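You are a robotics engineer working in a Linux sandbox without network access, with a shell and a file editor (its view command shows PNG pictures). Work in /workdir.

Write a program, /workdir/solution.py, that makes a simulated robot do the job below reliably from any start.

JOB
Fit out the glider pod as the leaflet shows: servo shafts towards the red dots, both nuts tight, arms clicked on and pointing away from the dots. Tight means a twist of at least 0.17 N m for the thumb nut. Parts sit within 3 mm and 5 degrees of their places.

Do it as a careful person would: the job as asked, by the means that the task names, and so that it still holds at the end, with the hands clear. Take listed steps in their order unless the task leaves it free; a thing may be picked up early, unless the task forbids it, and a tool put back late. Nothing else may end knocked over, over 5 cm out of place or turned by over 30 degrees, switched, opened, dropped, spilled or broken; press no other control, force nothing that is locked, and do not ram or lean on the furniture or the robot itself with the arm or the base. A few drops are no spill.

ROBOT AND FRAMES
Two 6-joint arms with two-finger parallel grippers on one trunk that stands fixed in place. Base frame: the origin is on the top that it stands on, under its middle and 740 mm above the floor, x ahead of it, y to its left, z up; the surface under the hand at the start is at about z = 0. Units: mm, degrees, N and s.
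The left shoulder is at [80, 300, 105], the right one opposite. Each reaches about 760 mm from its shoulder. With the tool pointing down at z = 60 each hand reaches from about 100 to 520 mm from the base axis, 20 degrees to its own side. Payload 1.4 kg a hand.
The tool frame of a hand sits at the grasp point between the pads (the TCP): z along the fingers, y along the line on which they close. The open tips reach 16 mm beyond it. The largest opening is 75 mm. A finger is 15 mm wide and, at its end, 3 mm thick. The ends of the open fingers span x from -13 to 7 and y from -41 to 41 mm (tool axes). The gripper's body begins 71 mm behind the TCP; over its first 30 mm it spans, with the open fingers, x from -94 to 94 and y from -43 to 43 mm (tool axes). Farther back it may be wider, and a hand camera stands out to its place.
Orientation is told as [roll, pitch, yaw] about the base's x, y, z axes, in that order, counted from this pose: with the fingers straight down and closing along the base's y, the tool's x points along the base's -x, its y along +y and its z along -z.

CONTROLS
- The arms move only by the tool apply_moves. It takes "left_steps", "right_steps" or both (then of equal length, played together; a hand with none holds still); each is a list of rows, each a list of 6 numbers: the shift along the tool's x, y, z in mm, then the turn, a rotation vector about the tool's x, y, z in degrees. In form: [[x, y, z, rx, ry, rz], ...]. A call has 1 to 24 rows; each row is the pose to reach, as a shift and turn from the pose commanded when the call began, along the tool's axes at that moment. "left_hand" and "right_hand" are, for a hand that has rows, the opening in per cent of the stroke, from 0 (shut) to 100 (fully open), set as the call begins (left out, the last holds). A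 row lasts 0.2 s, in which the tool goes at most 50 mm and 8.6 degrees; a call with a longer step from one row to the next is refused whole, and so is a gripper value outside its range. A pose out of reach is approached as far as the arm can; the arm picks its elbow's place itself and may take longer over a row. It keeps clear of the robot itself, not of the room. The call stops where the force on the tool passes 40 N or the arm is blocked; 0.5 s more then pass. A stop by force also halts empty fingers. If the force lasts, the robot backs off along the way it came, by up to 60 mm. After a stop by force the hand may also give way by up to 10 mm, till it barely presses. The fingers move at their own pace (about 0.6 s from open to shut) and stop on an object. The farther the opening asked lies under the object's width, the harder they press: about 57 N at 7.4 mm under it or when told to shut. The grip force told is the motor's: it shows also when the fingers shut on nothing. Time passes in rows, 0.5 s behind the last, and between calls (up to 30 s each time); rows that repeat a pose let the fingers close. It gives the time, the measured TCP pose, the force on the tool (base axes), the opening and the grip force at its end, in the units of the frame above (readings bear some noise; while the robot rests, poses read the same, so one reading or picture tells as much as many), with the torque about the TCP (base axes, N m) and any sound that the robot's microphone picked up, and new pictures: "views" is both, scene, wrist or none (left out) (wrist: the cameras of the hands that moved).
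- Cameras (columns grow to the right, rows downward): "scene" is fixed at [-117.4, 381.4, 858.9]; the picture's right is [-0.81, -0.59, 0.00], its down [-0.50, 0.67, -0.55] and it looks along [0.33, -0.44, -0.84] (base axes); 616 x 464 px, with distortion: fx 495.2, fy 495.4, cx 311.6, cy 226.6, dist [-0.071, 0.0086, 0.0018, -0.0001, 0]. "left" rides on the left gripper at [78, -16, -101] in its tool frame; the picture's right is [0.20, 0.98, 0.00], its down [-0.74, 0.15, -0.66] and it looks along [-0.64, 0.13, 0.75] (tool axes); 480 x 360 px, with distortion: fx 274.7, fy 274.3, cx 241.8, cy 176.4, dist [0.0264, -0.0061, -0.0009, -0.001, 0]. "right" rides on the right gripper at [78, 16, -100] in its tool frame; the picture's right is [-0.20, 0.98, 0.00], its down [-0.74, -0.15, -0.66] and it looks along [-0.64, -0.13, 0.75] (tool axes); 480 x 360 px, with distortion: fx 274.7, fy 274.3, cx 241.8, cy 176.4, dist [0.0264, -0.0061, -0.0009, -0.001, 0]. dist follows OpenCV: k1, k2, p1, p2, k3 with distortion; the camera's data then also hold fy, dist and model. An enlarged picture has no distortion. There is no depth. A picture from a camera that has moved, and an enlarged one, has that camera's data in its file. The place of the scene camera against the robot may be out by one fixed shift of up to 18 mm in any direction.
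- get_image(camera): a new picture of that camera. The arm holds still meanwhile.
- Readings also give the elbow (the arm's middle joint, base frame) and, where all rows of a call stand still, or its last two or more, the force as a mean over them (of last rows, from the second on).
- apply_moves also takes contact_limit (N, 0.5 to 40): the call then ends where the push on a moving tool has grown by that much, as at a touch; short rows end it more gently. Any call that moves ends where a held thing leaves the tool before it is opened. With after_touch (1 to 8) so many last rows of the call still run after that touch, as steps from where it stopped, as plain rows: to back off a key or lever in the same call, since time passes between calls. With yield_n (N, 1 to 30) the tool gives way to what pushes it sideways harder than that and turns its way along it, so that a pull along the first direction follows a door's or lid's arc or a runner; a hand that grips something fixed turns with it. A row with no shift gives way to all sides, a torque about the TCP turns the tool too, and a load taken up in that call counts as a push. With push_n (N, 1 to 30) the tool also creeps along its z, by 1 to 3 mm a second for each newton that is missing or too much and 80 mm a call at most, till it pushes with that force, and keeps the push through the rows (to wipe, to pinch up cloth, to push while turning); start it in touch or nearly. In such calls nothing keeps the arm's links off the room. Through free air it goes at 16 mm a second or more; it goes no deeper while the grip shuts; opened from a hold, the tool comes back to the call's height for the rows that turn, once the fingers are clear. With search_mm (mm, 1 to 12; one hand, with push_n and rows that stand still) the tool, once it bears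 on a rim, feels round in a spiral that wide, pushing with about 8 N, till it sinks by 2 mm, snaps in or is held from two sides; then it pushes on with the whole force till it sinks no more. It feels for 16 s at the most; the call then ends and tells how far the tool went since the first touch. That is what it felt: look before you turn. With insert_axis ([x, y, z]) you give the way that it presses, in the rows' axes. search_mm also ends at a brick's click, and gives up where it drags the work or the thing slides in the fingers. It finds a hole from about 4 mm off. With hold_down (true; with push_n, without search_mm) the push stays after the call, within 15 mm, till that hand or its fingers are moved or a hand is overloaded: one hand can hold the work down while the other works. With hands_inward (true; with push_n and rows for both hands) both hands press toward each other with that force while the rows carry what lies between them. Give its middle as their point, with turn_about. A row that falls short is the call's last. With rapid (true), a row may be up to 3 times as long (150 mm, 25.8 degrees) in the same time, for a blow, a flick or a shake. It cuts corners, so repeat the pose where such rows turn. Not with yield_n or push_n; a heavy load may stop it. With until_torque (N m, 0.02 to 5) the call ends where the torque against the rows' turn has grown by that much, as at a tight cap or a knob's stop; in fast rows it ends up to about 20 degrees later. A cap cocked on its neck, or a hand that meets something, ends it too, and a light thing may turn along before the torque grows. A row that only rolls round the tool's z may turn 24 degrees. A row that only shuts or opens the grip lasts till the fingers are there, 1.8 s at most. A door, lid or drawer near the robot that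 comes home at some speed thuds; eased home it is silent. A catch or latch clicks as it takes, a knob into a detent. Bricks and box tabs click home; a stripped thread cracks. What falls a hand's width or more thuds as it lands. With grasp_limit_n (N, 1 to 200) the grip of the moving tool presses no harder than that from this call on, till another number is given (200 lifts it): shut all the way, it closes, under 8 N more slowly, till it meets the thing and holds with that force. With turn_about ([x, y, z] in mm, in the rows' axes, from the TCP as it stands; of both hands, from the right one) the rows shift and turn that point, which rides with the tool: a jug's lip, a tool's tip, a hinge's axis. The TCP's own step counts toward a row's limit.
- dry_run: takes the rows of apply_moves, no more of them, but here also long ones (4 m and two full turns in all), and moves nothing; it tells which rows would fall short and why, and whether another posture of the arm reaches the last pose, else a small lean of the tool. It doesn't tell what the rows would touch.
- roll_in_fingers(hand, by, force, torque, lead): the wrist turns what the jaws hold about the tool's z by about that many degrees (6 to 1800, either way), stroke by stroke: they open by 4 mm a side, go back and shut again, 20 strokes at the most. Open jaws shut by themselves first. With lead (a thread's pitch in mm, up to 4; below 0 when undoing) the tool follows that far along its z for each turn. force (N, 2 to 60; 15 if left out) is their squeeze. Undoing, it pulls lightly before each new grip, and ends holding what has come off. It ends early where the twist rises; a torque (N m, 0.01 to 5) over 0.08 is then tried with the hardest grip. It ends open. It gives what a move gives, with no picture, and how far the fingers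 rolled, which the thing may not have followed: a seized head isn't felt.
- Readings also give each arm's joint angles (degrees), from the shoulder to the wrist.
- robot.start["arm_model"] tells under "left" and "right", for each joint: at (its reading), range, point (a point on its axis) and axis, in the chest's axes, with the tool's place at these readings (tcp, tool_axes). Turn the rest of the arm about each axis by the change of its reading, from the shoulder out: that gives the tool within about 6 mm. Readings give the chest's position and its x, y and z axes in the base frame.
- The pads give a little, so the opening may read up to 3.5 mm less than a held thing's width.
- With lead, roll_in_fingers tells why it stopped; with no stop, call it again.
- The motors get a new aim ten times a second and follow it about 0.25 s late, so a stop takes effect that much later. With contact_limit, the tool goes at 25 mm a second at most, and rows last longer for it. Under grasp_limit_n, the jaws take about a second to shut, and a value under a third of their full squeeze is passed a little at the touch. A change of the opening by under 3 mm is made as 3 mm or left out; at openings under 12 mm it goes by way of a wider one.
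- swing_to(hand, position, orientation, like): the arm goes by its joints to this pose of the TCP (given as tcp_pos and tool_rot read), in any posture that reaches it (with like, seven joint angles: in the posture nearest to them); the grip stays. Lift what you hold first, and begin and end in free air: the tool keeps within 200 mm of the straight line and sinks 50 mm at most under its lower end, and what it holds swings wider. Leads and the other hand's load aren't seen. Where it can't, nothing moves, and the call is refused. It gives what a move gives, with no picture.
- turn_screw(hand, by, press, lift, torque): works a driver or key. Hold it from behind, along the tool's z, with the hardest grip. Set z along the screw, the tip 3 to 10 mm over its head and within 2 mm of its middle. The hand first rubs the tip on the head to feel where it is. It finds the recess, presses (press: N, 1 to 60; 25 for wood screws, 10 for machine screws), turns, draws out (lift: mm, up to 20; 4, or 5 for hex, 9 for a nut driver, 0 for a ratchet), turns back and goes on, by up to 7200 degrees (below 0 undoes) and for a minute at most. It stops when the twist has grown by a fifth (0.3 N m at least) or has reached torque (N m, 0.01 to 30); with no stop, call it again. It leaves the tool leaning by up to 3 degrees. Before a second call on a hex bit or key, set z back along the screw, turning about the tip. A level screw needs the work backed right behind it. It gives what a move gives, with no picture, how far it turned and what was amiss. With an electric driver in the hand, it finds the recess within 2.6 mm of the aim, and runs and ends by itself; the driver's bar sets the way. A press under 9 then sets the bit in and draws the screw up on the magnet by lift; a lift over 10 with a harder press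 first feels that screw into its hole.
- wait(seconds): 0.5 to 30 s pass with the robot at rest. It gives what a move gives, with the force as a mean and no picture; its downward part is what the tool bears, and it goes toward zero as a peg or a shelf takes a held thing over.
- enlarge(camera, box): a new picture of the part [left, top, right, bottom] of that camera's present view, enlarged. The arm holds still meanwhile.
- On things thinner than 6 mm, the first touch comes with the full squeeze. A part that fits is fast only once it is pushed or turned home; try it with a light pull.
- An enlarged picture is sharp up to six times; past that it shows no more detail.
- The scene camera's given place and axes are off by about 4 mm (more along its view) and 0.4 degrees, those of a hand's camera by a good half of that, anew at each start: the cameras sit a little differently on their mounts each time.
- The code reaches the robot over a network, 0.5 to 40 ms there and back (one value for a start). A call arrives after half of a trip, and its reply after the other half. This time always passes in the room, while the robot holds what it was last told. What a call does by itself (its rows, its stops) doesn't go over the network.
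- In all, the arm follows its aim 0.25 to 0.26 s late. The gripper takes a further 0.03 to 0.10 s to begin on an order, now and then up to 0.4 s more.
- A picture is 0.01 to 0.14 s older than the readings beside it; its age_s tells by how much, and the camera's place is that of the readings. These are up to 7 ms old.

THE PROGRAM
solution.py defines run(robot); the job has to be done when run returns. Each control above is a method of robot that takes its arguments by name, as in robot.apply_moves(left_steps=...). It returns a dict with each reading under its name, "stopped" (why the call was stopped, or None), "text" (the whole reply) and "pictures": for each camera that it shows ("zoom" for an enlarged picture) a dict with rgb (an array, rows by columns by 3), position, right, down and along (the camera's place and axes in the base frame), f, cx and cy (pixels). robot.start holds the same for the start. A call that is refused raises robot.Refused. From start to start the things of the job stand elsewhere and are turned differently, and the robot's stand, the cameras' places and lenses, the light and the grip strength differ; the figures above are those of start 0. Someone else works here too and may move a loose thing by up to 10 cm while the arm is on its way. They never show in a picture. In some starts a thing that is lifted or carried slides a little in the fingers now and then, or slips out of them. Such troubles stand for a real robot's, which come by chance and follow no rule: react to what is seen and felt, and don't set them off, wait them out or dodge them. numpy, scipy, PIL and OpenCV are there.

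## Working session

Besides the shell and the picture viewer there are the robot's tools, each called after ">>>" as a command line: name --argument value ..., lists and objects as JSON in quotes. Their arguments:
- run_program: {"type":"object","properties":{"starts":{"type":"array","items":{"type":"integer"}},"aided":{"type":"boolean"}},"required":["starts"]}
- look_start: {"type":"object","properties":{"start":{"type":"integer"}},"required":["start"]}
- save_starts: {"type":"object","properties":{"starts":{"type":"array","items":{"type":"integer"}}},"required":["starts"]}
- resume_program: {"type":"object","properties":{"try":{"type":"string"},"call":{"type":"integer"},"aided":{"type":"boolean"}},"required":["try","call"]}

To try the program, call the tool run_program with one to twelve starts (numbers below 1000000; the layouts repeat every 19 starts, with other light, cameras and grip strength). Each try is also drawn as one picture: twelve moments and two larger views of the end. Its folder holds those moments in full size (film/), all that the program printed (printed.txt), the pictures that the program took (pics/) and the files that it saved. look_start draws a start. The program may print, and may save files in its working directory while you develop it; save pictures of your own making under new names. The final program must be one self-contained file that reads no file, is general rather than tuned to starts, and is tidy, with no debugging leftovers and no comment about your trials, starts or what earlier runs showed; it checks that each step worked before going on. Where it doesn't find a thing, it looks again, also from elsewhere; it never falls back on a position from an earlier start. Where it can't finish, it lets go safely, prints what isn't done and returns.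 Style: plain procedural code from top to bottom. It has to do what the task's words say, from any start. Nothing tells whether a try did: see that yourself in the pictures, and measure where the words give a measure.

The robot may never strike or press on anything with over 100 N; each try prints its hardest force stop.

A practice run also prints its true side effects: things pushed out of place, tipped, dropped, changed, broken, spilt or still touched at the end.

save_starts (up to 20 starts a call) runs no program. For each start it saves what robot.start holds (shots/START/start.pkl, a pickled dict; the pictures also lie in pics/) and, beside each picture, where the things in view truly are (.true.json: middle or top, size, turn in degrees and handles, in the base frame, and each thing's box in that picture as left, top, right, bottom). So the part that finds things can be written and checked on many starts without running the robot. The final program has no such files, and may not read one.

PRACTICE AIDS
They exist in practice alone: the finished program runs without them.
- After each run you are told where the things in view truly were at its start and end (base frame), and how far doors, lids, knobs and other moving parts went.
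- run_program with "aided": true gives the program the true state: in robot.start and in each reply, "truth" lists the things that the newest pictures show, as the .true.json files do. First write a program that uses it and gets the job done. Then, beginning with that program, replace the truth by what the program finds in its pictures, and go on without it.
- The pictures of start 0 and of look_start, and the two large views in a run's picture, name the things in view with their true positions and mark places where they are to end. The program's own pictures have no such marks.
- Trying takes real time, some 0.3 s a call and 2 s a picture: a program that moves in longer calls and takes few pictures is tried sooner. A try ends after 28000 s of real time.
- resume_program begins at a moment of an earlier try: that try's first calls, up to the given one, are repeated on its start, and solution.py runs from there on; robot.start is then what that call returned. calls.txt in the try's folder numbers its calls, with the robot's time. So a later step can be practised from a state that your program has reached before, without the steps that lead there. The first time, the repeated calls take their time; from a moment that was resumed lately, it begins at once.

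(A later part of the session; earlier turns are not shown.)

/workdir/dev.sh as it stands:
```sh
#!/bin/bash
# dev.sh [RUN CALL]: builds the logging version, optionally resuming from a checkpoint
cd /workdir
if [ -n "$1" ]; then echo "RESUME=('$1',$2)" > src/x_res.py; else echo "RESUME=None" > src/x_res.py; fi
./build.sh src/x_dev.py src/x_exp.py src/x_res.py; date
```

```bash
cd /workdir; cat src/x_dev.py; cat src/x_exp.py; cat tmp/sm.py; sed -n 675,1224p solution.py | head -290
```

```text
import pickle,time,sys,os
np.set_printoptions(precision=2,suppress=True,linewidth=200)
VIEWS=[];NCALL=[0];LAST={};FITS=[]
def say(*a): print(*[('%.2f'%x if isinstance(x,float) else x) for x in a],file=LOG,flush=True)
LOG=open('log.txt','w')
class Spy:
    def __init__(s,r): s.r=r;s.start=r.start;s.Refused=r.Refused
    def __getattr__(s,n):
        def f(**k):
            NCALL[0]+=1;rep=getattr(s.r,n)(**k)
            if 'truth' in rep and rep['truth']: LAST['truth']=rep['truth']
            if 't' in rep: LAST['reply']={a:b for a,b in rep.items() if a!='pictures'}
            extra=[l for l in rep['text'].split('\n') if not l.strip().startswith(('t:','left_','right_','chest','left joints allow','right joints allow','stops so far')) and l.strip()] if 't' in rep else []
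            if rep.get('stopped') or extra: say('  #%d'%NCALL[0],n,'STOP' if rep.get('stopped') else '',rep.get('stopped') or '',' | '.join(extra)[:500])
            return rep
        return f
_look=look
def look(*a,**k):
    v=_look(*a,**k);VIEWS.append([SimpleNamespace(**{**vars(x),'rgb':None,'channels':None,'hand':x.hand.name,'hidden':cv2.imencode('.png',x.hidden.astype(np.uint8))[1]}) for x in v])
    for x in v: x.index=len(VIEWS)-1
    return v
_fit=fit
def fit(views,outline,guess,spread,reach,solids=(),pivot=np.eye(4)):
    f=_fit(views,outline,guess,spread,reach,solids,pivot);who=sys._getframe(1).f_code.co_name
    if who=='<listcomp>': who=sys._getframe(2).f_code.co_name
    if who not in('spot','<genexpr>'):
        say('    v%d'%views[0].index,who,'sh',float(f.share),f.hits,as_step(inv(guess@pivot)@f.pose@pivot))
        FITS.append(dict(view=views[0].index,who=who,cams=[v.camera for v in views],outline=outline,guess=guess,spread=spread,reach=reach,solids=list(solids),pivot=pivot,pose=f.pose))
    return f
def dump(job):
    r=job.robot;job.robot=None;pickle.dump((VIEWS,FITS,job),open('views.pkl','wb'));job.robot=r
def checkpoint(job,*more):
    r=job.robot;job.robot=None;pickle.dump((job,more),open('ck_%d.pkl'%NCALL[0],'wb'));job.robot=r;say('CK',NCALL[0])
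def restore(robot,run,call):
    job,more=pickle.load(open('/workdir/runs/%s/ck_%d.pkl'%(run,call),'rb'));job.robot=Spy(robot);NCALL[0]=call
    if 'left_tcp_pos' in robot.start: [take_readings(h,robot.start) for h in job.hands]
    return (job,*more)
def state(hand,tag='',goal=None):
    r=LAST['reply'];h=hand.name
    say('  #%d'%NCALL[0],tag,'' if goal is None else as_step(inv(goal)@true_tool(hand)@(hand.held.in_hand if hand.held else np.eye(4))),'F',np.array(r[h+'_ft_force']),'M',np.array(r[h+'_moment']),'w',r[h+'_gripper_width'],r[h+'_grasp_force'],'t',r['t'])
def truth(name):
    for t in LAST.get('truth',[]):
        if name in t['name']: say('     truth',t['name'],t['centre'],t['yaw'],t['tilt'],t['foot_top_z'])
def spy(name,after):
    f=globals()[name]
    def g(*a,**k):
        r=f(*a,**k);after(r,*a,**k);return r
    globals()[name]=g
spy('twist',lambda r,job,hand,turn: say('    twist',turn,r,hand.width))
spy('choose',lambda w,job,kind,goal: say('WAY #%d'%NCALL[0],kind,w.hand.name,w.grip.width,w.grip.lean,{'fit':True,'stop':False,'drag':'drag'}[w.aim],'o%d'%w.grip.opening,w.thing.pose[:3,3],float(yaw_of(w.thing.pose)),'' if not w.thing.lie else 'TURN' if abs(w.pose[2,:3]-w.thing.pose[2,:3]).max()>0.01 else 'MOVE'))
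spy('pick',lambda r,job,w: state(w.hand,'pick %s'%r))
spy('line_up',lambda r,job,h,p: state(h,'lined %s'%r,p))
spy('push',lambda r,job,h,f,**k: state(h,'push %s %s'%(f,k or ''),LAST.get('goal',np.eye(4))))
spy('enter',lambda r,job,w: state(w.hand,'enter %s'%r,w.pose))
spy('screw_down',lambda r,job,w: say('  screw',r))
spy('click_on',lambda r,job,w: state(w.hand,'click %s'%r,LAST['goal']))
spy('tighten_again',lambda r,job,w: say('  again',r))
_stand=stand
def stand(job,hand,rows,opening=None,**k):
    z=true_tool(hand)[2,3];r=_stand(job,hand,rows,opening,**k);fr=sys._getframe(1)
    if fr.f_code.co_name=='grasp' and opening==0: say('    shut dz',float(z-fr.f_locals['tool'][2,3]),as_step(inv(fr.f_locals['tool'])@true_tool(hand))[:3],hand.width)
    return r
spy('come_near',lambda r,job,h,tool,g: state(h,'near %s %s'%(r,h.joints),raised(tool,g.over)))
_glide=glide
def glide(job,hand,target,*a,**k):
    r=_glide(job,hand,target,*a,**k)
    if sys._getframe(1).f_code.co_name=='grasp' and norm(true_tool(hand)[:3,3]-target[:3,3])>3: state(hand,'  off %s'%hand.joints,target)
    return r
spy('in_place',lambda r,job,h,t,g: say('  in_place',r,as_step(inv(g)@t.pose)))
spy('survey',lambda r,job,h,*a: say('  survey',h.name))
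spy('take_stock',lambda r,job: (say('stock',[(t.kind+'?'*(t.state=='doubtful'),*np.round(t.pose[:2,3]).astype(int).tolist()) for t in job.things]),checkpoint(job)))
spy('fit_part',lambda r,job,k,g: (job.__dict__.setdefault('done',[]).append(r),checkpoint(job)))
_install=install
def install(job,way): LAST['goal']=way.pose;return _install(job,way)
_new_job=new_job
def new_job(robot):
    if RESUME:
        job=restore(robot,*RESUME)[0];job.heard=[]
    else: job=_new_job(Spy(robot))
    LAST['job']=job;return job
_take_stock=take_stock
def take_stock(job):
    if not RESUME: _take_stock(job)
_fit_part=fit_part
def fit_part(job,kind,goal):
    for w in getattr(job,'done',[]):
        if w.thing.kind==kind and apart(w.pose,goal)<15: return w
    return _fit_part(job,kind,goal)
_tighten_again=tighten_again
def tighten_again(job,way): return any(w.thing.kind=='arm' for w in getattr(job,'done',[])) or _tighten_again(job,way)
_run=run
def run(robot):
    try: _run(robot)
    except Exception:
        import traceback;say(traceback.format_exc());print('CRASH',traceback.format_exc()[-300:])
    finally: dump(LAST['job']);say('END',NCALL[0])

spy('low_route',lambda p,job,h,end: say('  low', None if p is None else ' '.join('%d'%carried(posed(h,j),hand_points(h.width,h.held))[:,2].min() for j in p)))
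spy('look_around',lambda r,job,h,p: (say('  around',[(t.kind+'?'*(t.state=='doubtful')+'~'*bool(t.lie),*np.round(t.pose[:3,3]).astype(int).tolist()) for t in job.things if t.state!='fitted']),checkpoint(job)))

_passable=passable
def passable(job,hand,path):
    r=_passable(job,hand,path)
    if not r and sys._getframe(1).f_code.co_name=='low_route': say('  impassable')
    return r
def lie_text(one): return '%s sh %.2f at %s'%('up' if one.lie is None else tuple(int(x) for x in one.lie.turn),one.share,one.pose[:3,3].round())
_lie_at=lie_at
def lie_at(views,kind,point):
    one=_lie_at(views,kind,point);LAST['lie']=lie_text(one);say('    lie',sys._getframe(1).f_code.co_name,len(views),kind,LAST['lie']);return one
_find_tumbled=find_tumbled
def find_tumbled(view,thing):
    p=thing.pose;r=_find_tumbled(view,thing);say('    tumbled v%d'%view.index,r,thing.pose[:3,3]-p[:3,3]);return r
spy('put_down',lambda r,job,w,p: state(w.hand,'put %s at %s'%(r,p[:3,3].round())))
spy('drag',lambda r,job,w: state(w.hand,'dragged to %s'%w.pose[:3,3].round()))
# sm.py RUN : one-line-per-event summary of the troubles in each try
import glob,re,sys,os
for d in sorted(glob.glob(f'/workdir/runs/{sys.argv[1]}_start*'),key=lambda s:int(s.split('start')[1])):
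    L=open(d+'/log.txt').read().split('\n');out=[];lined=0
    for l in L:
        w=l.split()
        if l.startswith('WAY'): out.append(' |%s%s%s%s%s'%(w[2][0],w[1],w[3][0].upper(),'' if w[5]=='0' else '/'+w[5],'' if w[6]=='True' else ' relay'));lined=0;shut=0
        elif ' lined ' in l:
            lined+=1
            if 'False' in l: out.append('LINE!')
            elif lined>1: out.append('re')
        elif 'shut dz' in l:
            shut+=1
            if shut>1: out.append('g')
        elif re.search('(pick|enter|click|screw|in_place|again) False',l): out.append(re.search('(pick|enter|click|screw|in_place|again) False',l)[1].upper()+'!')
        elif 'STOP' in l and 'torque grew' not in l: out.append('STOP(%s %s)'%(w[0],re.sub(r'.*?hand\): ','',l,count=1)[:48]))
        elif 'leant' in l: out.append('LEANT'+w[0])
        elif 'heard' in l and 'snap' not in l: out.append('H(%s)'%re.search('heard:? (.{0,20})',l)[1])
        elif 'survey' in l and out: out.append('survey')
    print(d.split('start')[1],open(d+'/printed.txt').read().strip()[-90:].replace('\n',' '),'::',' '.join(out)[:int(sys.argv[2]) if len(sys.argv)>2 else 520])
                + [(x, y, z) for x, z in ((30, -105), (60, -100), (84, -93), (100, -108), (-130, -140)) for y in (-30, 0, 30)])
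CELL, MAP_CORNER, MAP_SHAPE = 4.0, np.array([-40.0, -640.0]), (200, 320)
LEVELS = np.arange(0, 90, 10)
BOX = np.array([(x, y, z) for x in (-1, 0, 1) for y in (-1, 1) for z in (-1, 1)])


class Unfinished(Exception):
    """The job can't be carried on."""


def cells_of(points):
    return np.round((np.asarray(points)[..., :2] - MAP_CORNER) / CELL).astype(np.int32)


def on_map(grid, points):
    cells = np.clip(cells_of(points), 0, np.array(MAP_SHAPE) - 1)
    return grid[cells[..., 0], cells[..., 1]]


def footprint(pose, half):
    """The cells of the map under a solid."""
    corners = cv2.convexHull(np.ascontiguousarray(cells_of(carried(pose, BOX * half))[:, ::-1]))
    return cv2.fillConvexPoly(np.zeros(MAP_SHAPE, np.uint8), corners, 1) > 0


def widened(grid, margin):
    return cv2.dilate(grid, cv2.getStructuringElement(cv2.MORPH_ELLIPSE, (2 * round(margin / CELL) + 1,) * 2))


def solids_of(things):
    return [one for thing in things if thing.state != "doubtful" for one in solids_at(thing.kind, thing.pose)]


def hand_points(width, held=None):
    """Points all over the gripper and what it holds, in the tool frame."""
    corners = np.vstack([finger_sections(width, side)[:-1] for side in (-1, 1)])
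    points = [BODY, corners.reshape(-1, 3), (corners[:, :2] + corners[:, 2:]).reshape(-1, 3) / 2]
    if held:
        points += [carried(pose, BOX * half) for pose, half in solids_at(held.kind, held.in_hand)]
    return np.vstack(points)


def clearances(job, points, apart_from=None):
    """How far each of these points is from the things, the robot's fixed parts and the leaning leaflet."""
    least = on_map(job.leaflet_distance, points - 0.45 * points[:, 2:] * (1, 0, 0))
    for pose, half in FIXTURES + solids_of(t for t in job.things if t is not apart_from and t.state != "held"):
        beyond = abs(carried(inv(pose), points)) - half
        least = np.minimum(least, norm(np.maximum(beyond, 0), axis=1) + np.minimum(beyond.max(1), 0))
    return least


def clearance(job, points, apart_from=None):
    return clearances(job, points, apart_from).min()


def act(job, hand, rows, opening=None, **options):
    """One call of apply_moves; the opening is in mm."""
    if opening is not None:
        options[hand.name + "_hand"] = float(np.clip(opening / 0.75, 0, 100))
    options[hand.name + "_steps"] = [[float(value) for value in row] for row in rows]
    reply = job.robot.apply_moves(**options)
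    take_readings(hand, reply)
    job.heard += [line for line in reply["text"].splitlines() if line.strip().startswith("heard")]
    return reply


def stand(job, hand, rows, opening=None, **options):
    return act(job, hand, np.zeros((rows, 6)), opening, **options)


def trace(job, hand, corners, pace, opening=None, **options):
    """Goes from the first of these poses, where it is, through the others, at most so many mm a row. Tells whether it got to their end."""
    poses = corners[:1]
    for corner in corners[1:]:
        last, step = poses[-1], as_step(inv(poses[-1]) @ corner)
        count = int(max(norm(step[:3]) / pace, norm(step[3:]) / 7.2)) + 1
        poses += [last @ shifted(*step * (k + 1) / count) for k in range(count)]
    for first in range(0, len(poses) - 1, 24):
        rows = [as_step(inv(poses[first]) @ pose) for pose in poses[first + 1:first + 25]]
        if act(job, hand, rows, opening, **options)["stopped"]:
            return False
    return True


def glide(job, hand, target, pace=12, **options):
    """Takes the true tool straight to a near pose."""
    return trace(job, hand, [true_tool(hand), target], pace, **options)


def rise(job, hand, height, pace=6):
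    """Takes the tool straight up, or with a height below 0 down."""
    return glide(job, hand, raised(true_tool(hand), height), pace)


def push(job, hand, force, **options):
    """Presses straight down with this force."""
    return stand(job, hand, 8, push_n=force, insert_axis=(-true_tool(hand)[2, :3]).tolist(), **options)


def ease_off(job, hand):
    """Takes the push off what the tool bears on."""
    for _ in range(6):
        force = stand(job, hand, 2)[hand.name + "_ft_force"][2]
        if force < 3:
            break
        rise(job, hand, force, 4)


def follow(job, hand, path, opening=None, pace=48, **options):
    """Goes through joint angles row by row."""
    return trace(job, hand, [chain(hand, joints)[0] for joints in [hand.joints] + path], pace, opening, **options)


def passable(job, hand, path):
    """Asks the robot, which keeps its arms off itself and off each other, whether it would go through these joint angles."""
    picked = [path[k] for k in np.unique(np.linspace(0, len(path) - 1, 24).round().astype(int))]
    rows = [as_step(inv(chain(hand, hand.joints)[0]) @ chain(hand, joints)[0]).tolist() for joints in picked]
    return "fall short" not in job.robot.dry_run(**{hand.name + "_steps": rows})["text"]


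def lifted(hand, pose, height=CLEAR_HEIGHT):
    """The joint angles over a pose with hand and load above a height.

    The tool leans out where the wrist needs it, and fingers that point at the arm's base are drawn back from it.
    """
    outward = shifted(rz=bearing(hand, pose[:3, 3]))[:3, 0]
    points, way = hand_points(hand.width, hand.held), outward * max(0, -pose[:3, 2] @ outward) + (0, 0, 1)
    for lean in range(0, 60, 5):
        leaned = turned_about(carried(pose, (0, 0, 35)), lean * np.cross(outward, (0, 0, 1))) @ pose
        joints = solve(hand, shifted(*way * max(0, height - carried(leaned, points)[:, 2].min())) @ leaned, 1.5)
        if joints is not None:
            return joints
    return None


def posed(hand, joints):
    posture = chain(hand, joints)
    return true_pose(hand, posture, posture[0])


def between(hand, start, end):
    """Joint angles row by row from one posture to another, with a soft start and end."""
    poses = [chain(hand, start + (end - start) * share)[0] for share in np.linspace(0, 1, 7)]
    steps = np.array([as_step(inv(a) @ b) for a, b in zip(poses, poses[1:])])
    count = int(6 * max(norm(steps[:, :3], axis=1).max() / 34, norm(steps[:, 3:], axis=1).max() / 6.2)) + 1
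    shares = np.linspace(0, 1, count + 1)[1:]
    return [start + (end - start) * (share - 0.04 * np.sin(2 * np.pi * share)) for share in shares]


def route(job, hand, end):
    """Joint angles row by row: those that lead up, and those that lead across by the freest way and down to the end."""
    points, best = hand_points(75, hand.held), None
    for height, drawn_in in ((0, False), (0, True), (25, False), (25, True)):
        ends = [lifted(hand, posed(hand, joints), CLEAR_HEIGHT + height) for joints in (hand.joints, end)]
        if ends[1] is None:
            continue
        if ends[0] is None:   # at the edge of its range, the arm is lifted from the shoulder
            ends[0] = hand.joints - (0, 18, 0, 0, 0, 0)
        if drawn_in:
            ends[1:1] = [np.r_[joints[0], 0, 100, 70, 90, joints[5]] for joints in ends]
        across = [joints for a, b in zip(ends, ends[1:]) for joints in between(hand, a, b)]
        room = min(clearance(job, carried(posed(hand, joints), points)) for joints in across)
        if best is None or room > best[0] + 3:
            best = room, between(hand, hand.joints, ends[0]), across + between(hand, ends[-1], end)
        if room > 12:
            break
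    if best is None:
        raise Unfinished("the %s arm finds no way" % hand.name)
    return best[1:]


def terrain(job):
    """The least height at which a load passes each place."""
    heights = job.heights
    for pose, half in FIXTURES + solids_of(thing for thing in job.things if thing.state != "held"):
        heights = np.maximum(heights, footprint(pose, half) * carried(pose, BOX * half)[:, 2].max())
    return widened(heights, 12) + 14


def tracks(hand, heights, start, end):
    """Level tracks from one place to another, each by way of a third; short ones over the bare table come first."""
    price, found = 0.2 + np.clip((widened(heights, 16) - 20) / 45, 0, 1), []
    for turn in range(-40, 101, 5):
        for radius in range(200, 501, 30):
            corners = np.array([start, carried(shifted(*hand.points[0], rz=-hand.side * turn), (radius, 0, 0))[:2], end])
            lengths = np.r_[0, np.cumsum(norm(np.diff(corners, axis=0), axis=1))]
            along = np.linspace(0, lengths[-1], int(lengths[-1] / 14) + 2)
            track = np.array([np.interp(along, lengths, values) for values in corners.T]).T
            found.append((on_map(price, track).mean() * lengths[-1], track))
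    return [track for _, track in sorted(found, key=lambda one: one[0])]


def low_route(job, hand, end):
    """Joint angles row by row that take a load to the end as low as may be, where a fall would do no harm; or None."""
    heights, points = terrain(job), hand_points(hand.width, hand.held)
    ranked = tracks(hand, heights, true_tool(hand)[:2, 3], posed(hand, end)[:2, 3])
    for track in (ranked[k] for k in (0, 2, 5, 10, 20, 40)):
        poses = [posed(hand, joints) for joints in np.linspace(hand.joints, end, len(track))]
        poses = [shifted(*place, rz=bearing(hand, place) - bearing(hand, pose[:3, 3])) @ shifted(*-pose[:3, 3]) @ pose
                 for pose, place in zip(poses, track)]
        needs = [(on_map(heights, there) - there[:, 2]).max() for there in (carried(pose, points) for pose in poses)]
        path = [lifted(hand, raised(pose, need), 0) for pose, need in zip(poses, maximum_filter1d(needs, 3))] + [end]
        if all(joints is not None and clearance(job, carried(posed(hand, joints), points)) > 6 for joints in path[:-1]):
            if passable(job, hand, path):
                return path
    return None


def travel(job, hand, end, opening=None):
    """Takes the arm to these joint angles; the fingers move once they are clear. Tells whether it got there."""
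    if end is None:
        return False
    low = hand.held and low_route(job, hand, end)
    if low:
        return follow(job, hand, low, pace=24)
    up, onward = route(job, hand, end)
    if opening is None or len(up) < 2 and abs(up[0] - hand.joints).max() < 1:
        return follow(job, hand, up + onward, opening)
    return follow(job, hand, up) and follow(job, hand, onward, opening)


def station(hand, inward, radius, height, roll):
    """The joint angles with the fingers down, by their bearing from the arm's base and their roll, both counted inward."""
    wrist = shifted(*hand.points[0][:2], height, rz=-hand.side * inward) @ shifted(radius + 44, rz=-hand.side * roll)
    return lifted(hand, wrist @ shifted(-44) @ DOWN)


def park(job, hand):
    end = station(hand, -25, 190, 145, 0)
    if end is not None and abs(hand.joints - end).max() > 8:
        travel(job, hand, end)


def park_other(job, hand):
    park(job, job.hands[hand is job.hands[0]])


# ---------------------------------------------------------------- looking

STATIONS = [(0, 270, 150, 0), (-20, 170, 150, -50), (20, 170, 150, -50), (40, 270, 150, -50), (60, 270, 150, 0),
            (70, 170, 150, 100), (20, 170, 150, 50), (-20, 170, 150, 100)]


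def look(job, hand, point=None, half=40):
    """The view of the hand's camera and, with a point, the part within half mm of it enlarged."""
    take_readings(hand, job.robot.wait(seconds=0.5))
    tool = true_tool(hand)
    views = [new_view(job.robot.get_image(camera=hand.name)["pictures"][hand.name], tool @ hand.mount)]
    if point is not None:
        seen = carried(inv(views[0].camera), point)
        size = np.clip(half * views[0].fx / max(seen[2], 50), 30, 150) * np.array([4 / 3, 1])
        middle = np.clip(pixels(views[0], seen), size, np.array(views[0].rgb.shape[1::-1]) - 1 - size)
        box = [int(value) for value in (*(middle - size), *(middle + size))]
        views.append(new_view(job.robot.enlarge(camera=hand.name, box=box)["pictures"]["zoom"], views[0].camera))
    for view in views:
        view.hidden = covered_by_hand(view, tool, hand.width)
        view.hand, view.posture, view.read = hand, chain(hand, hand.joints), hand.read
    return views


def find_mount(job, hand):
    """Finds where the camera sits on the gripper from the open fingers in its pictures."""
    views = []
    for inward, radius, height, roll in STATIONS[:3]:
        travel(job, hand, station(hand, inward, radius, height, roll), opening=75)
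        views += look(job, hand, carried(true_tool(hand), (0, 0, 0)), 45)
    for view in views:
        view.camera, view.hidden = hand.mount, None
    fingers = fit(views, finger_outline(hand.width), np.eye(4), (4, 4, 5, 0.3, 0.3, 0.3), 7)
    if fingers.share < 0.4:
        raise Unfinished("the %s camera doesn't show the fingers" % hand.name)
    hand.mount = inv(fingers.pose) @ hand.mount


def survey(job, hand, turned=0):
    """Views of the table from all stations."""
    views = []
    park_other(job, hand)
    for inward, radius, height, roll in STATIONS:
        if travel(job, hand, station(hand, inward + turned, radius, height, roll), opening=4):
            views += look(job, hand)
    park(job, hand)
    return views


# ---------------------------------------------------------------- the pod as the arms' common measure

def new_thing(kind, pose, state, lie=None):
    """A thing that is doubtful, loose, held or fitted."""
    return SimpleNamespace(kind=kind, pose=pose, state=state, lie=lie, score=0, in_hand=None)
```

```bash
cd /workdir && sed -n 960,1224p solution.py; ./dev.sh
```

```text
# ---------------------------------------------------------------- the pod as the arms' common measure

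def new_thing(kind, pose, state, lie=None):
    """A thing that is doubtful, loose, held or fitted."""
    return SimpleNamespace(kind=kind, pose=pose, state=state, lie=lie, score=0, in_hand=None)


def forget(job, thing):
    job.things = [other for other in job.things if other is not thing]


def landmarks(job):
    """The outline of the pod with all that is fitted to it."""
    rows = []
    for thing in job.things:
        if thing.state == "fitted":
            part, place = OUTLINES[thing.kind].copy(), inv(job.pod.pose) @ thing.pose
            part[:, 9] += place[2, 3]
            part[:, 0:3] = carried(place, part[:, 0:3])
            part[:, 3:9] = (part[:, 3:9].reshape(-1, 3) @ place[:3, :3].T).reshape(-1, 6)
            rows.append(part)
    return np.vstack(rows)


def note_sighting(job, view, pod_seen):
    """Keeps where the hand was for a view that showed the pod at this pose."""
    tool = job.pod.pose @ inv(pod_seen) @ view.camera @ inv(view.hand.mount)
    view.hand.sightings = view.hand.sightings[-24:] + [(view.posture, view.read, tool)]


def refresh(views):
    """Gives the views the camera poses that the arms' errors, as now known, lead to."""
    for view in views:
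        view.camera = true_pose(view.hand, view.posture, view.read) @ view.hand.mount


def relocate(job, views, reach=3.0):
    """Corrects the hand's true pose by where its views show the pod. Tells whether they do."""
    hand = views[0].hand
    pod = fit(views, landmarks(job), job.pod.pose, (2, 2, 2, 0.5, 0.5, 0.5), reach, solids_of(job.things),
              inv(job.pod.pose) @ true_tool(hand))
    if pod.share < 0.55 or pod.hits < 60:
        return False
    note_sighting(job, views[0], pod.pose)
    hand.patch = job.pod.pose @ inv(pod.pose) @ hand.patch
    refresh(views)
    if hand.held:
        hand.held.pose = true_tool(hand) @ hand.held.in_hand
    return True


def pods_in(views):
    """For each view that shows the pod, the view and the pod's pose in it."""
    found = []
    for view in views:
        fits = [one for one in spot(view, "pod", 0, (10, 10, 15, 4, 4, 8)) if one.share > 0.7 and one.hits > 100]
        if fits:
            found.append((view, max(fits, key=lambda one: one.hits).pose))
    return found


def find_pod(job, views):
    found = pods_in(views)
    if not found:
        return False
    first = found[0][1]
    x, y, _, _, _, turn = np.median([as_step(inv(levelled(first)) @ levelled(pose)) for _, pose in found], 0)
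    job.pod = new_thing("pod", shifted(*first[:2, 3], rz=yaw_of(first)) @ shifted(x, y, rz=turn), "fitted")
    job.things.append(job.pod)
    for view, pose in found:
        note_sighting(job, view, pose)
    return True


def measure_arm(job, hand):
    """Shows the pod to the hand's camera in several postures and works out the arm's errors from that."""
    views = []
    calibrate(hand)
    for along, roll, lean in ((60, -55, 0), (-40, -90, 0), (0, -20, 20), (-60, 15, 0), (40, 55, 0), (80, 90, 15), (0, 30, 0)):
        point = carried(job.pod.pose, (0, along * hand.side, 128))
        azimuth = bearing(hand, point)
        pose = shifted(*point, rz=azimuth) @ shifted(ry=-lean) @ shifted(rz=-hand.side * roll) @ DOWN
        if travel(job, hand, lifted(hand, pose, 110), opening=75):
            views += look(job, hand)
            for view, seen in pods_in(views[-1:]):
                if apart(seen, job.pod.pose) < 40:
                    note_sighting(job, view, seen)
                    calibrate(hand)
    if len(hand.sightings) < 3:
        raise Unfinished("the %s camera doesn't find the pod" % hand.name)
    park(job, hand)
    return views


# ---------------------------------------------------------------- the loose things and the room between them

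# The share of its outline that must show: to be sure of a thing from afar, and to know it again from near.
SURE = {"servo": 0.66, "frame": 0.75, "battery": 0.88, "nut": 0.68, "arm": 0.85}
KNOWN = {"servo": 0.54, "frame": 0.62, "battery": 0.75, "nut": 0.5, "arm": 0.64}
RESTS = {"frame": 16, "arm": 16}   # the height of the holders that these wait on


def set_heights(job, heights):
    job.heights, job.wide_heights = heights, widened(heights, 8)
    job.free_distance = CELL * cv2.distanceTransform((heights == 0).astype(np.uint8), cv2.DIST_L2, 3)


def strike_off(job, thing):
    """Takes a thing off the map, leaving what it rested on."""
    under = np.any([footprint(pose, half + 12) for pose, half in solids_at(thing.kind, thing.pose)], 0)
    rest = thing.pose[2, 3] * (thing.pose[2, 3] > 9 and not thing.lie)
    job.clear[LEVELS >= rest] |= under
    set_heights(job, np.where(under, np.minimum(job.heights, rest), job.heights))


def map_table(job, views):
    """Maps how high things stand on the table, which is where no view sees through to it, and where the leaflet is."""
    cells = np.indices(MAP_SHAPE).transpose(1, 2, 0) * CELL + MAP_CORNER
    for view in views:
        rgb = cv2.GaussianBlur(view.rgb, (0, 0), 1.0)
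        table = cv2.erode(table_colour(rgb).astype(np.uint8), np.ones((7, 7), np.uint8))
        for k, level in enumerate(LEVELS):
            seen = carried(inv(view.camera), np.dstack([cells, np.full(MAP_SHAPE, level)]))
            uv = pixels(view, seen).astype(np.float32)
            shown = (seen[..., 2] > 50) & (norm(seen, axis=2) < 600) & in_sight(view, uv)
            job.shown[k] |= shown
            job.clear[k] |= shown & (cv2.remap(table, uv, None, cv2.INTER_NEAREST) > 0)
            if not level:
                job.bright |= shown & (cv2.remap(rgb, uv, None, cv2.INTER_LINEAR)[..., 0] > 135)
    filled = job.shown & ~job.clear
    filled[3:] = np.logical_and.accumulate(filled[3:])   # nothing floats higher than this
    set_heights(job, np.where(job.shown[0], (filled * (LEVELS[:, None, None] + 5.0)).max(0), LEVELS[-1] + 5))
    strike_off(job, job.pod)   # its solids tell its shape better
    pod_x, pod_y = job.pod.pose[:2, 3]
    sheet = job.bright & filled[0] & (cells[..., 0] > pod_x + 170) & (abs(cells[..., 1] - pod_y) < 300)
    sheet = cv2.morphologyEx(sheet.astype(np.uint8), cv2.MORPH_CLOSE, np.ones((3, 3), np.uint8))
    sheet = cv2.morphologyEx(sheet, cv2.MORPH_OPEN, np.ones((7, 13), np.uint8))
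    if sheet.any():
        cv2.fillConvexPoly(sheet, cv2.convexHull(cv2.findNonZero(sheet)), 1)
        job.leaflet_distance = CELL * cv2.distanceTransform(1 - np.maximum.accumulate(sheet), cv2.DIST_L2, 3)


def behind_pod(job, points, eye):
    return behind(points, eye, solids_at("pod", job.pod.pose))


def settled(job, view, kind, pose):
    """A level pose for a fitted one. The size of a nut or an arm tells its distance poorly: what it rests on tells it better."""
    around = pixels(view, carried(inv(view.camera) @ pose, circle(0, 0, 15, 13, ANY, count=24)[:, :3]))
    columns, rows = np.clip(around, 0, np.array(view.rgb.shape[1::-1]) - 1).astype(int).T
    table = table_colour(view.rgb)[rows, columns] & in_sight(view, around)
    bare, height = (table | behind_pod(job, on_plane(view, around, 0), view.camera[:3, 3])).sum() >= 18, pose[2, 3]
    if kind == "arm" and not 8 < height < DECK or kind == "nut" and (bare and height < 30 or height < 0):
        rest = DECK + 15.5 if kind == "arm" and height > 8 else 0
        sight = carried(pose, (0, 0, 13)) - view.camera[:3, 3]
        pose = shifted(*sight * (np.clip(height, rest - 2, rest + 1) - height) / sight[2]) @ pose
    return levelled(pose)


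def spot_anywhere(job, view, kind):
    """The fits of this kind on its holder and, where the map shows nothing that could bear it, on the table."""
    if kind not in RESTS:
        return spot(view, kind)
    return [one for floor in (RESTS[kind], 0) for one in spot(view, kind, floor)
            if (on_map(job.heights, one.pose[:3, 3]) > 10) == (floor > 0) or kind == "frame" and floor]


def note(job, view, kind, fits, leeway=0.14):
    """Adds fits of this kind to the things known; those that fall short of sure by no more than the leeway as doubtful."""
    for one in fits:
        taken = one.share < SURE[kind] - 0.14 and clearance(job, carried(one.pose, [(0, 0, 5)])) < 12
        if one.share < SURE[kind] - leeway or one.hits < 0.45 * len(OUTLINES[kind]) or taken:
            continue
        same = [t for t in job.things if t.kind == kind and apart(t.pose, one.pose) < (32 if t.lie else 16)]
        if not same:
            same = [new_thing(kind, one.pose, "doubtful")]
            job.things += same
        thing, score = same[0], one.hits * one.share / norm(view.camera[:3, 3] - one.pose[:3, 3])
        if thing.state == "doubtful" and one.share > SURE[kind]:
            thing.state, thing.score = "loose", 0
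        if thing.state in ("doubtful", "loose") and score > thing.score:
            thing.pose, thing.score = settled(job, view, kind, one.pose), score


def notice(job, views, kinds=tuple(SURE), leeway=0.14):
    """Adds the loose things that the views show to those known."""
    for view in views:
        for kind in kinds:
            note(job, view, kind, spot_anywhere(job, view, kind), leeway)


def circle_round(job, hand, point, height, opening):
    """The views of a point from three sides."""
    park_other(job, hand)
    views = []
    for roll in (-75, 0, 75):
        end = lifted(hand, shifted(*point[:2], height, rz=bearing(hand, point) + roll) @ shifted(-45) @ DOWN)
        if end is None or clearance(job, carried(posed(hand, end), hand_points(75))) < 12:
            continue
        if passable(job, hand, np.linspace(hand.joints, end, 7)[1:]) and travel(job, hand, end, opening):
            views.append(look(job, hand, point, 55))
    return views


def examine(job, hand, kind, point, views):
    """Looks closely, where the hand can, at what the views show at this point; and adds it to the things if it is of this kind."""
    views = [enlarged for _, enlarged in circle_round(job, hand, point, 110, 75)] or views
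    one = lie_at(views, kind, point)
    if one.share < (0.55 if one.lie else 0.3) or on_map(job.heights, carried(one.pose, CENTRES[kind])) > 0:
        return
    if not one.lie:   # its outline tells better than its shape which way round it stands
        fits = [fit(views, OUTLINES[kind], guess, (3, 3, 2, 0.05, 0.05, 8), 4, solids_at(kind, guess))
                for guess in (one.pose, one.pose @ shifted(rz=180))]
        one.pose = levelled(max(fits, key=lambda fitted: fitted.hits).pose)
    job.things = [thing for thing in job.things if thing.state != "doubtful" or apart(thing.pose, one.pose) > 25]
    job.things.append(new_thing(kind, one.pose, "loose", one.lie))
    job.things[-1].score = np.inf


def search(job, hand, kind, views):
    """Examines what the views show of this kind's colour and shape where the table was bare, and notices the rest."""
    tried = []
    for view in views if kind in LIES else []:
        for point in blobs(view, kind):
            known = clearance(job, point[None]) < 8 or behind(point[None], view.camera[:3, 3], solids_of(job.things))[0]
            if known or on_map(job.heights, point) > 0 or any(norm(point - other) < 20 for other in tried):
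                continue
            tried.append(point)
            showing = [other for other in views if shows(other, point)][:4] or [view]
            one = lie_at(showing, kind, point)
            if one.share > 0.3:
                examine(job, hand, kind, carried(one.pose, CENTRES[kind]), showing)
    notice(job, views)


def look_around(job, hand, thing):
    """Finds out where and how a thing lies that has got away, or may have tumbled."""
    if thing.lie or thing.kind in LIES and thing.pose[2, 3] < 6:
        forget(job, thing)
        if thing.state == "loose":
            strike_off(job, thing)
    point = thing.pose[:3, 3] * (1, 1, 0)
    search(job, hand, thing.kind, [whole for whole, _ in circle_round(job, hand, point, 135, 4)])


def take_stock(job):
    """Finds the pod, measures both arms against it, and finds the parts."""
    views = []
    for hand in job.hands:
        find_mount(job, hand)
        views += survey(job, hand)
    if not find_pod(job, views):
        views += [view for hand in job.hands for view in survey(job, hand, 12)]
        if not find_pod(job, views):
            raise Unfinished("the pod is not to be seen")
    for hand in job.hands:
        views += measure_arm(job, hand)
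    refresh(views)
    map_table(job, views)
    notice(job, views)


# ---------------------------------------------------------------- choosing a grip

# For each kind: the tool's turn on it, its width there, the fingertips' height on it and how little that grip is liked.
2038 solution.py
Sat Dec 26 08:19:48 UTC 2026
```

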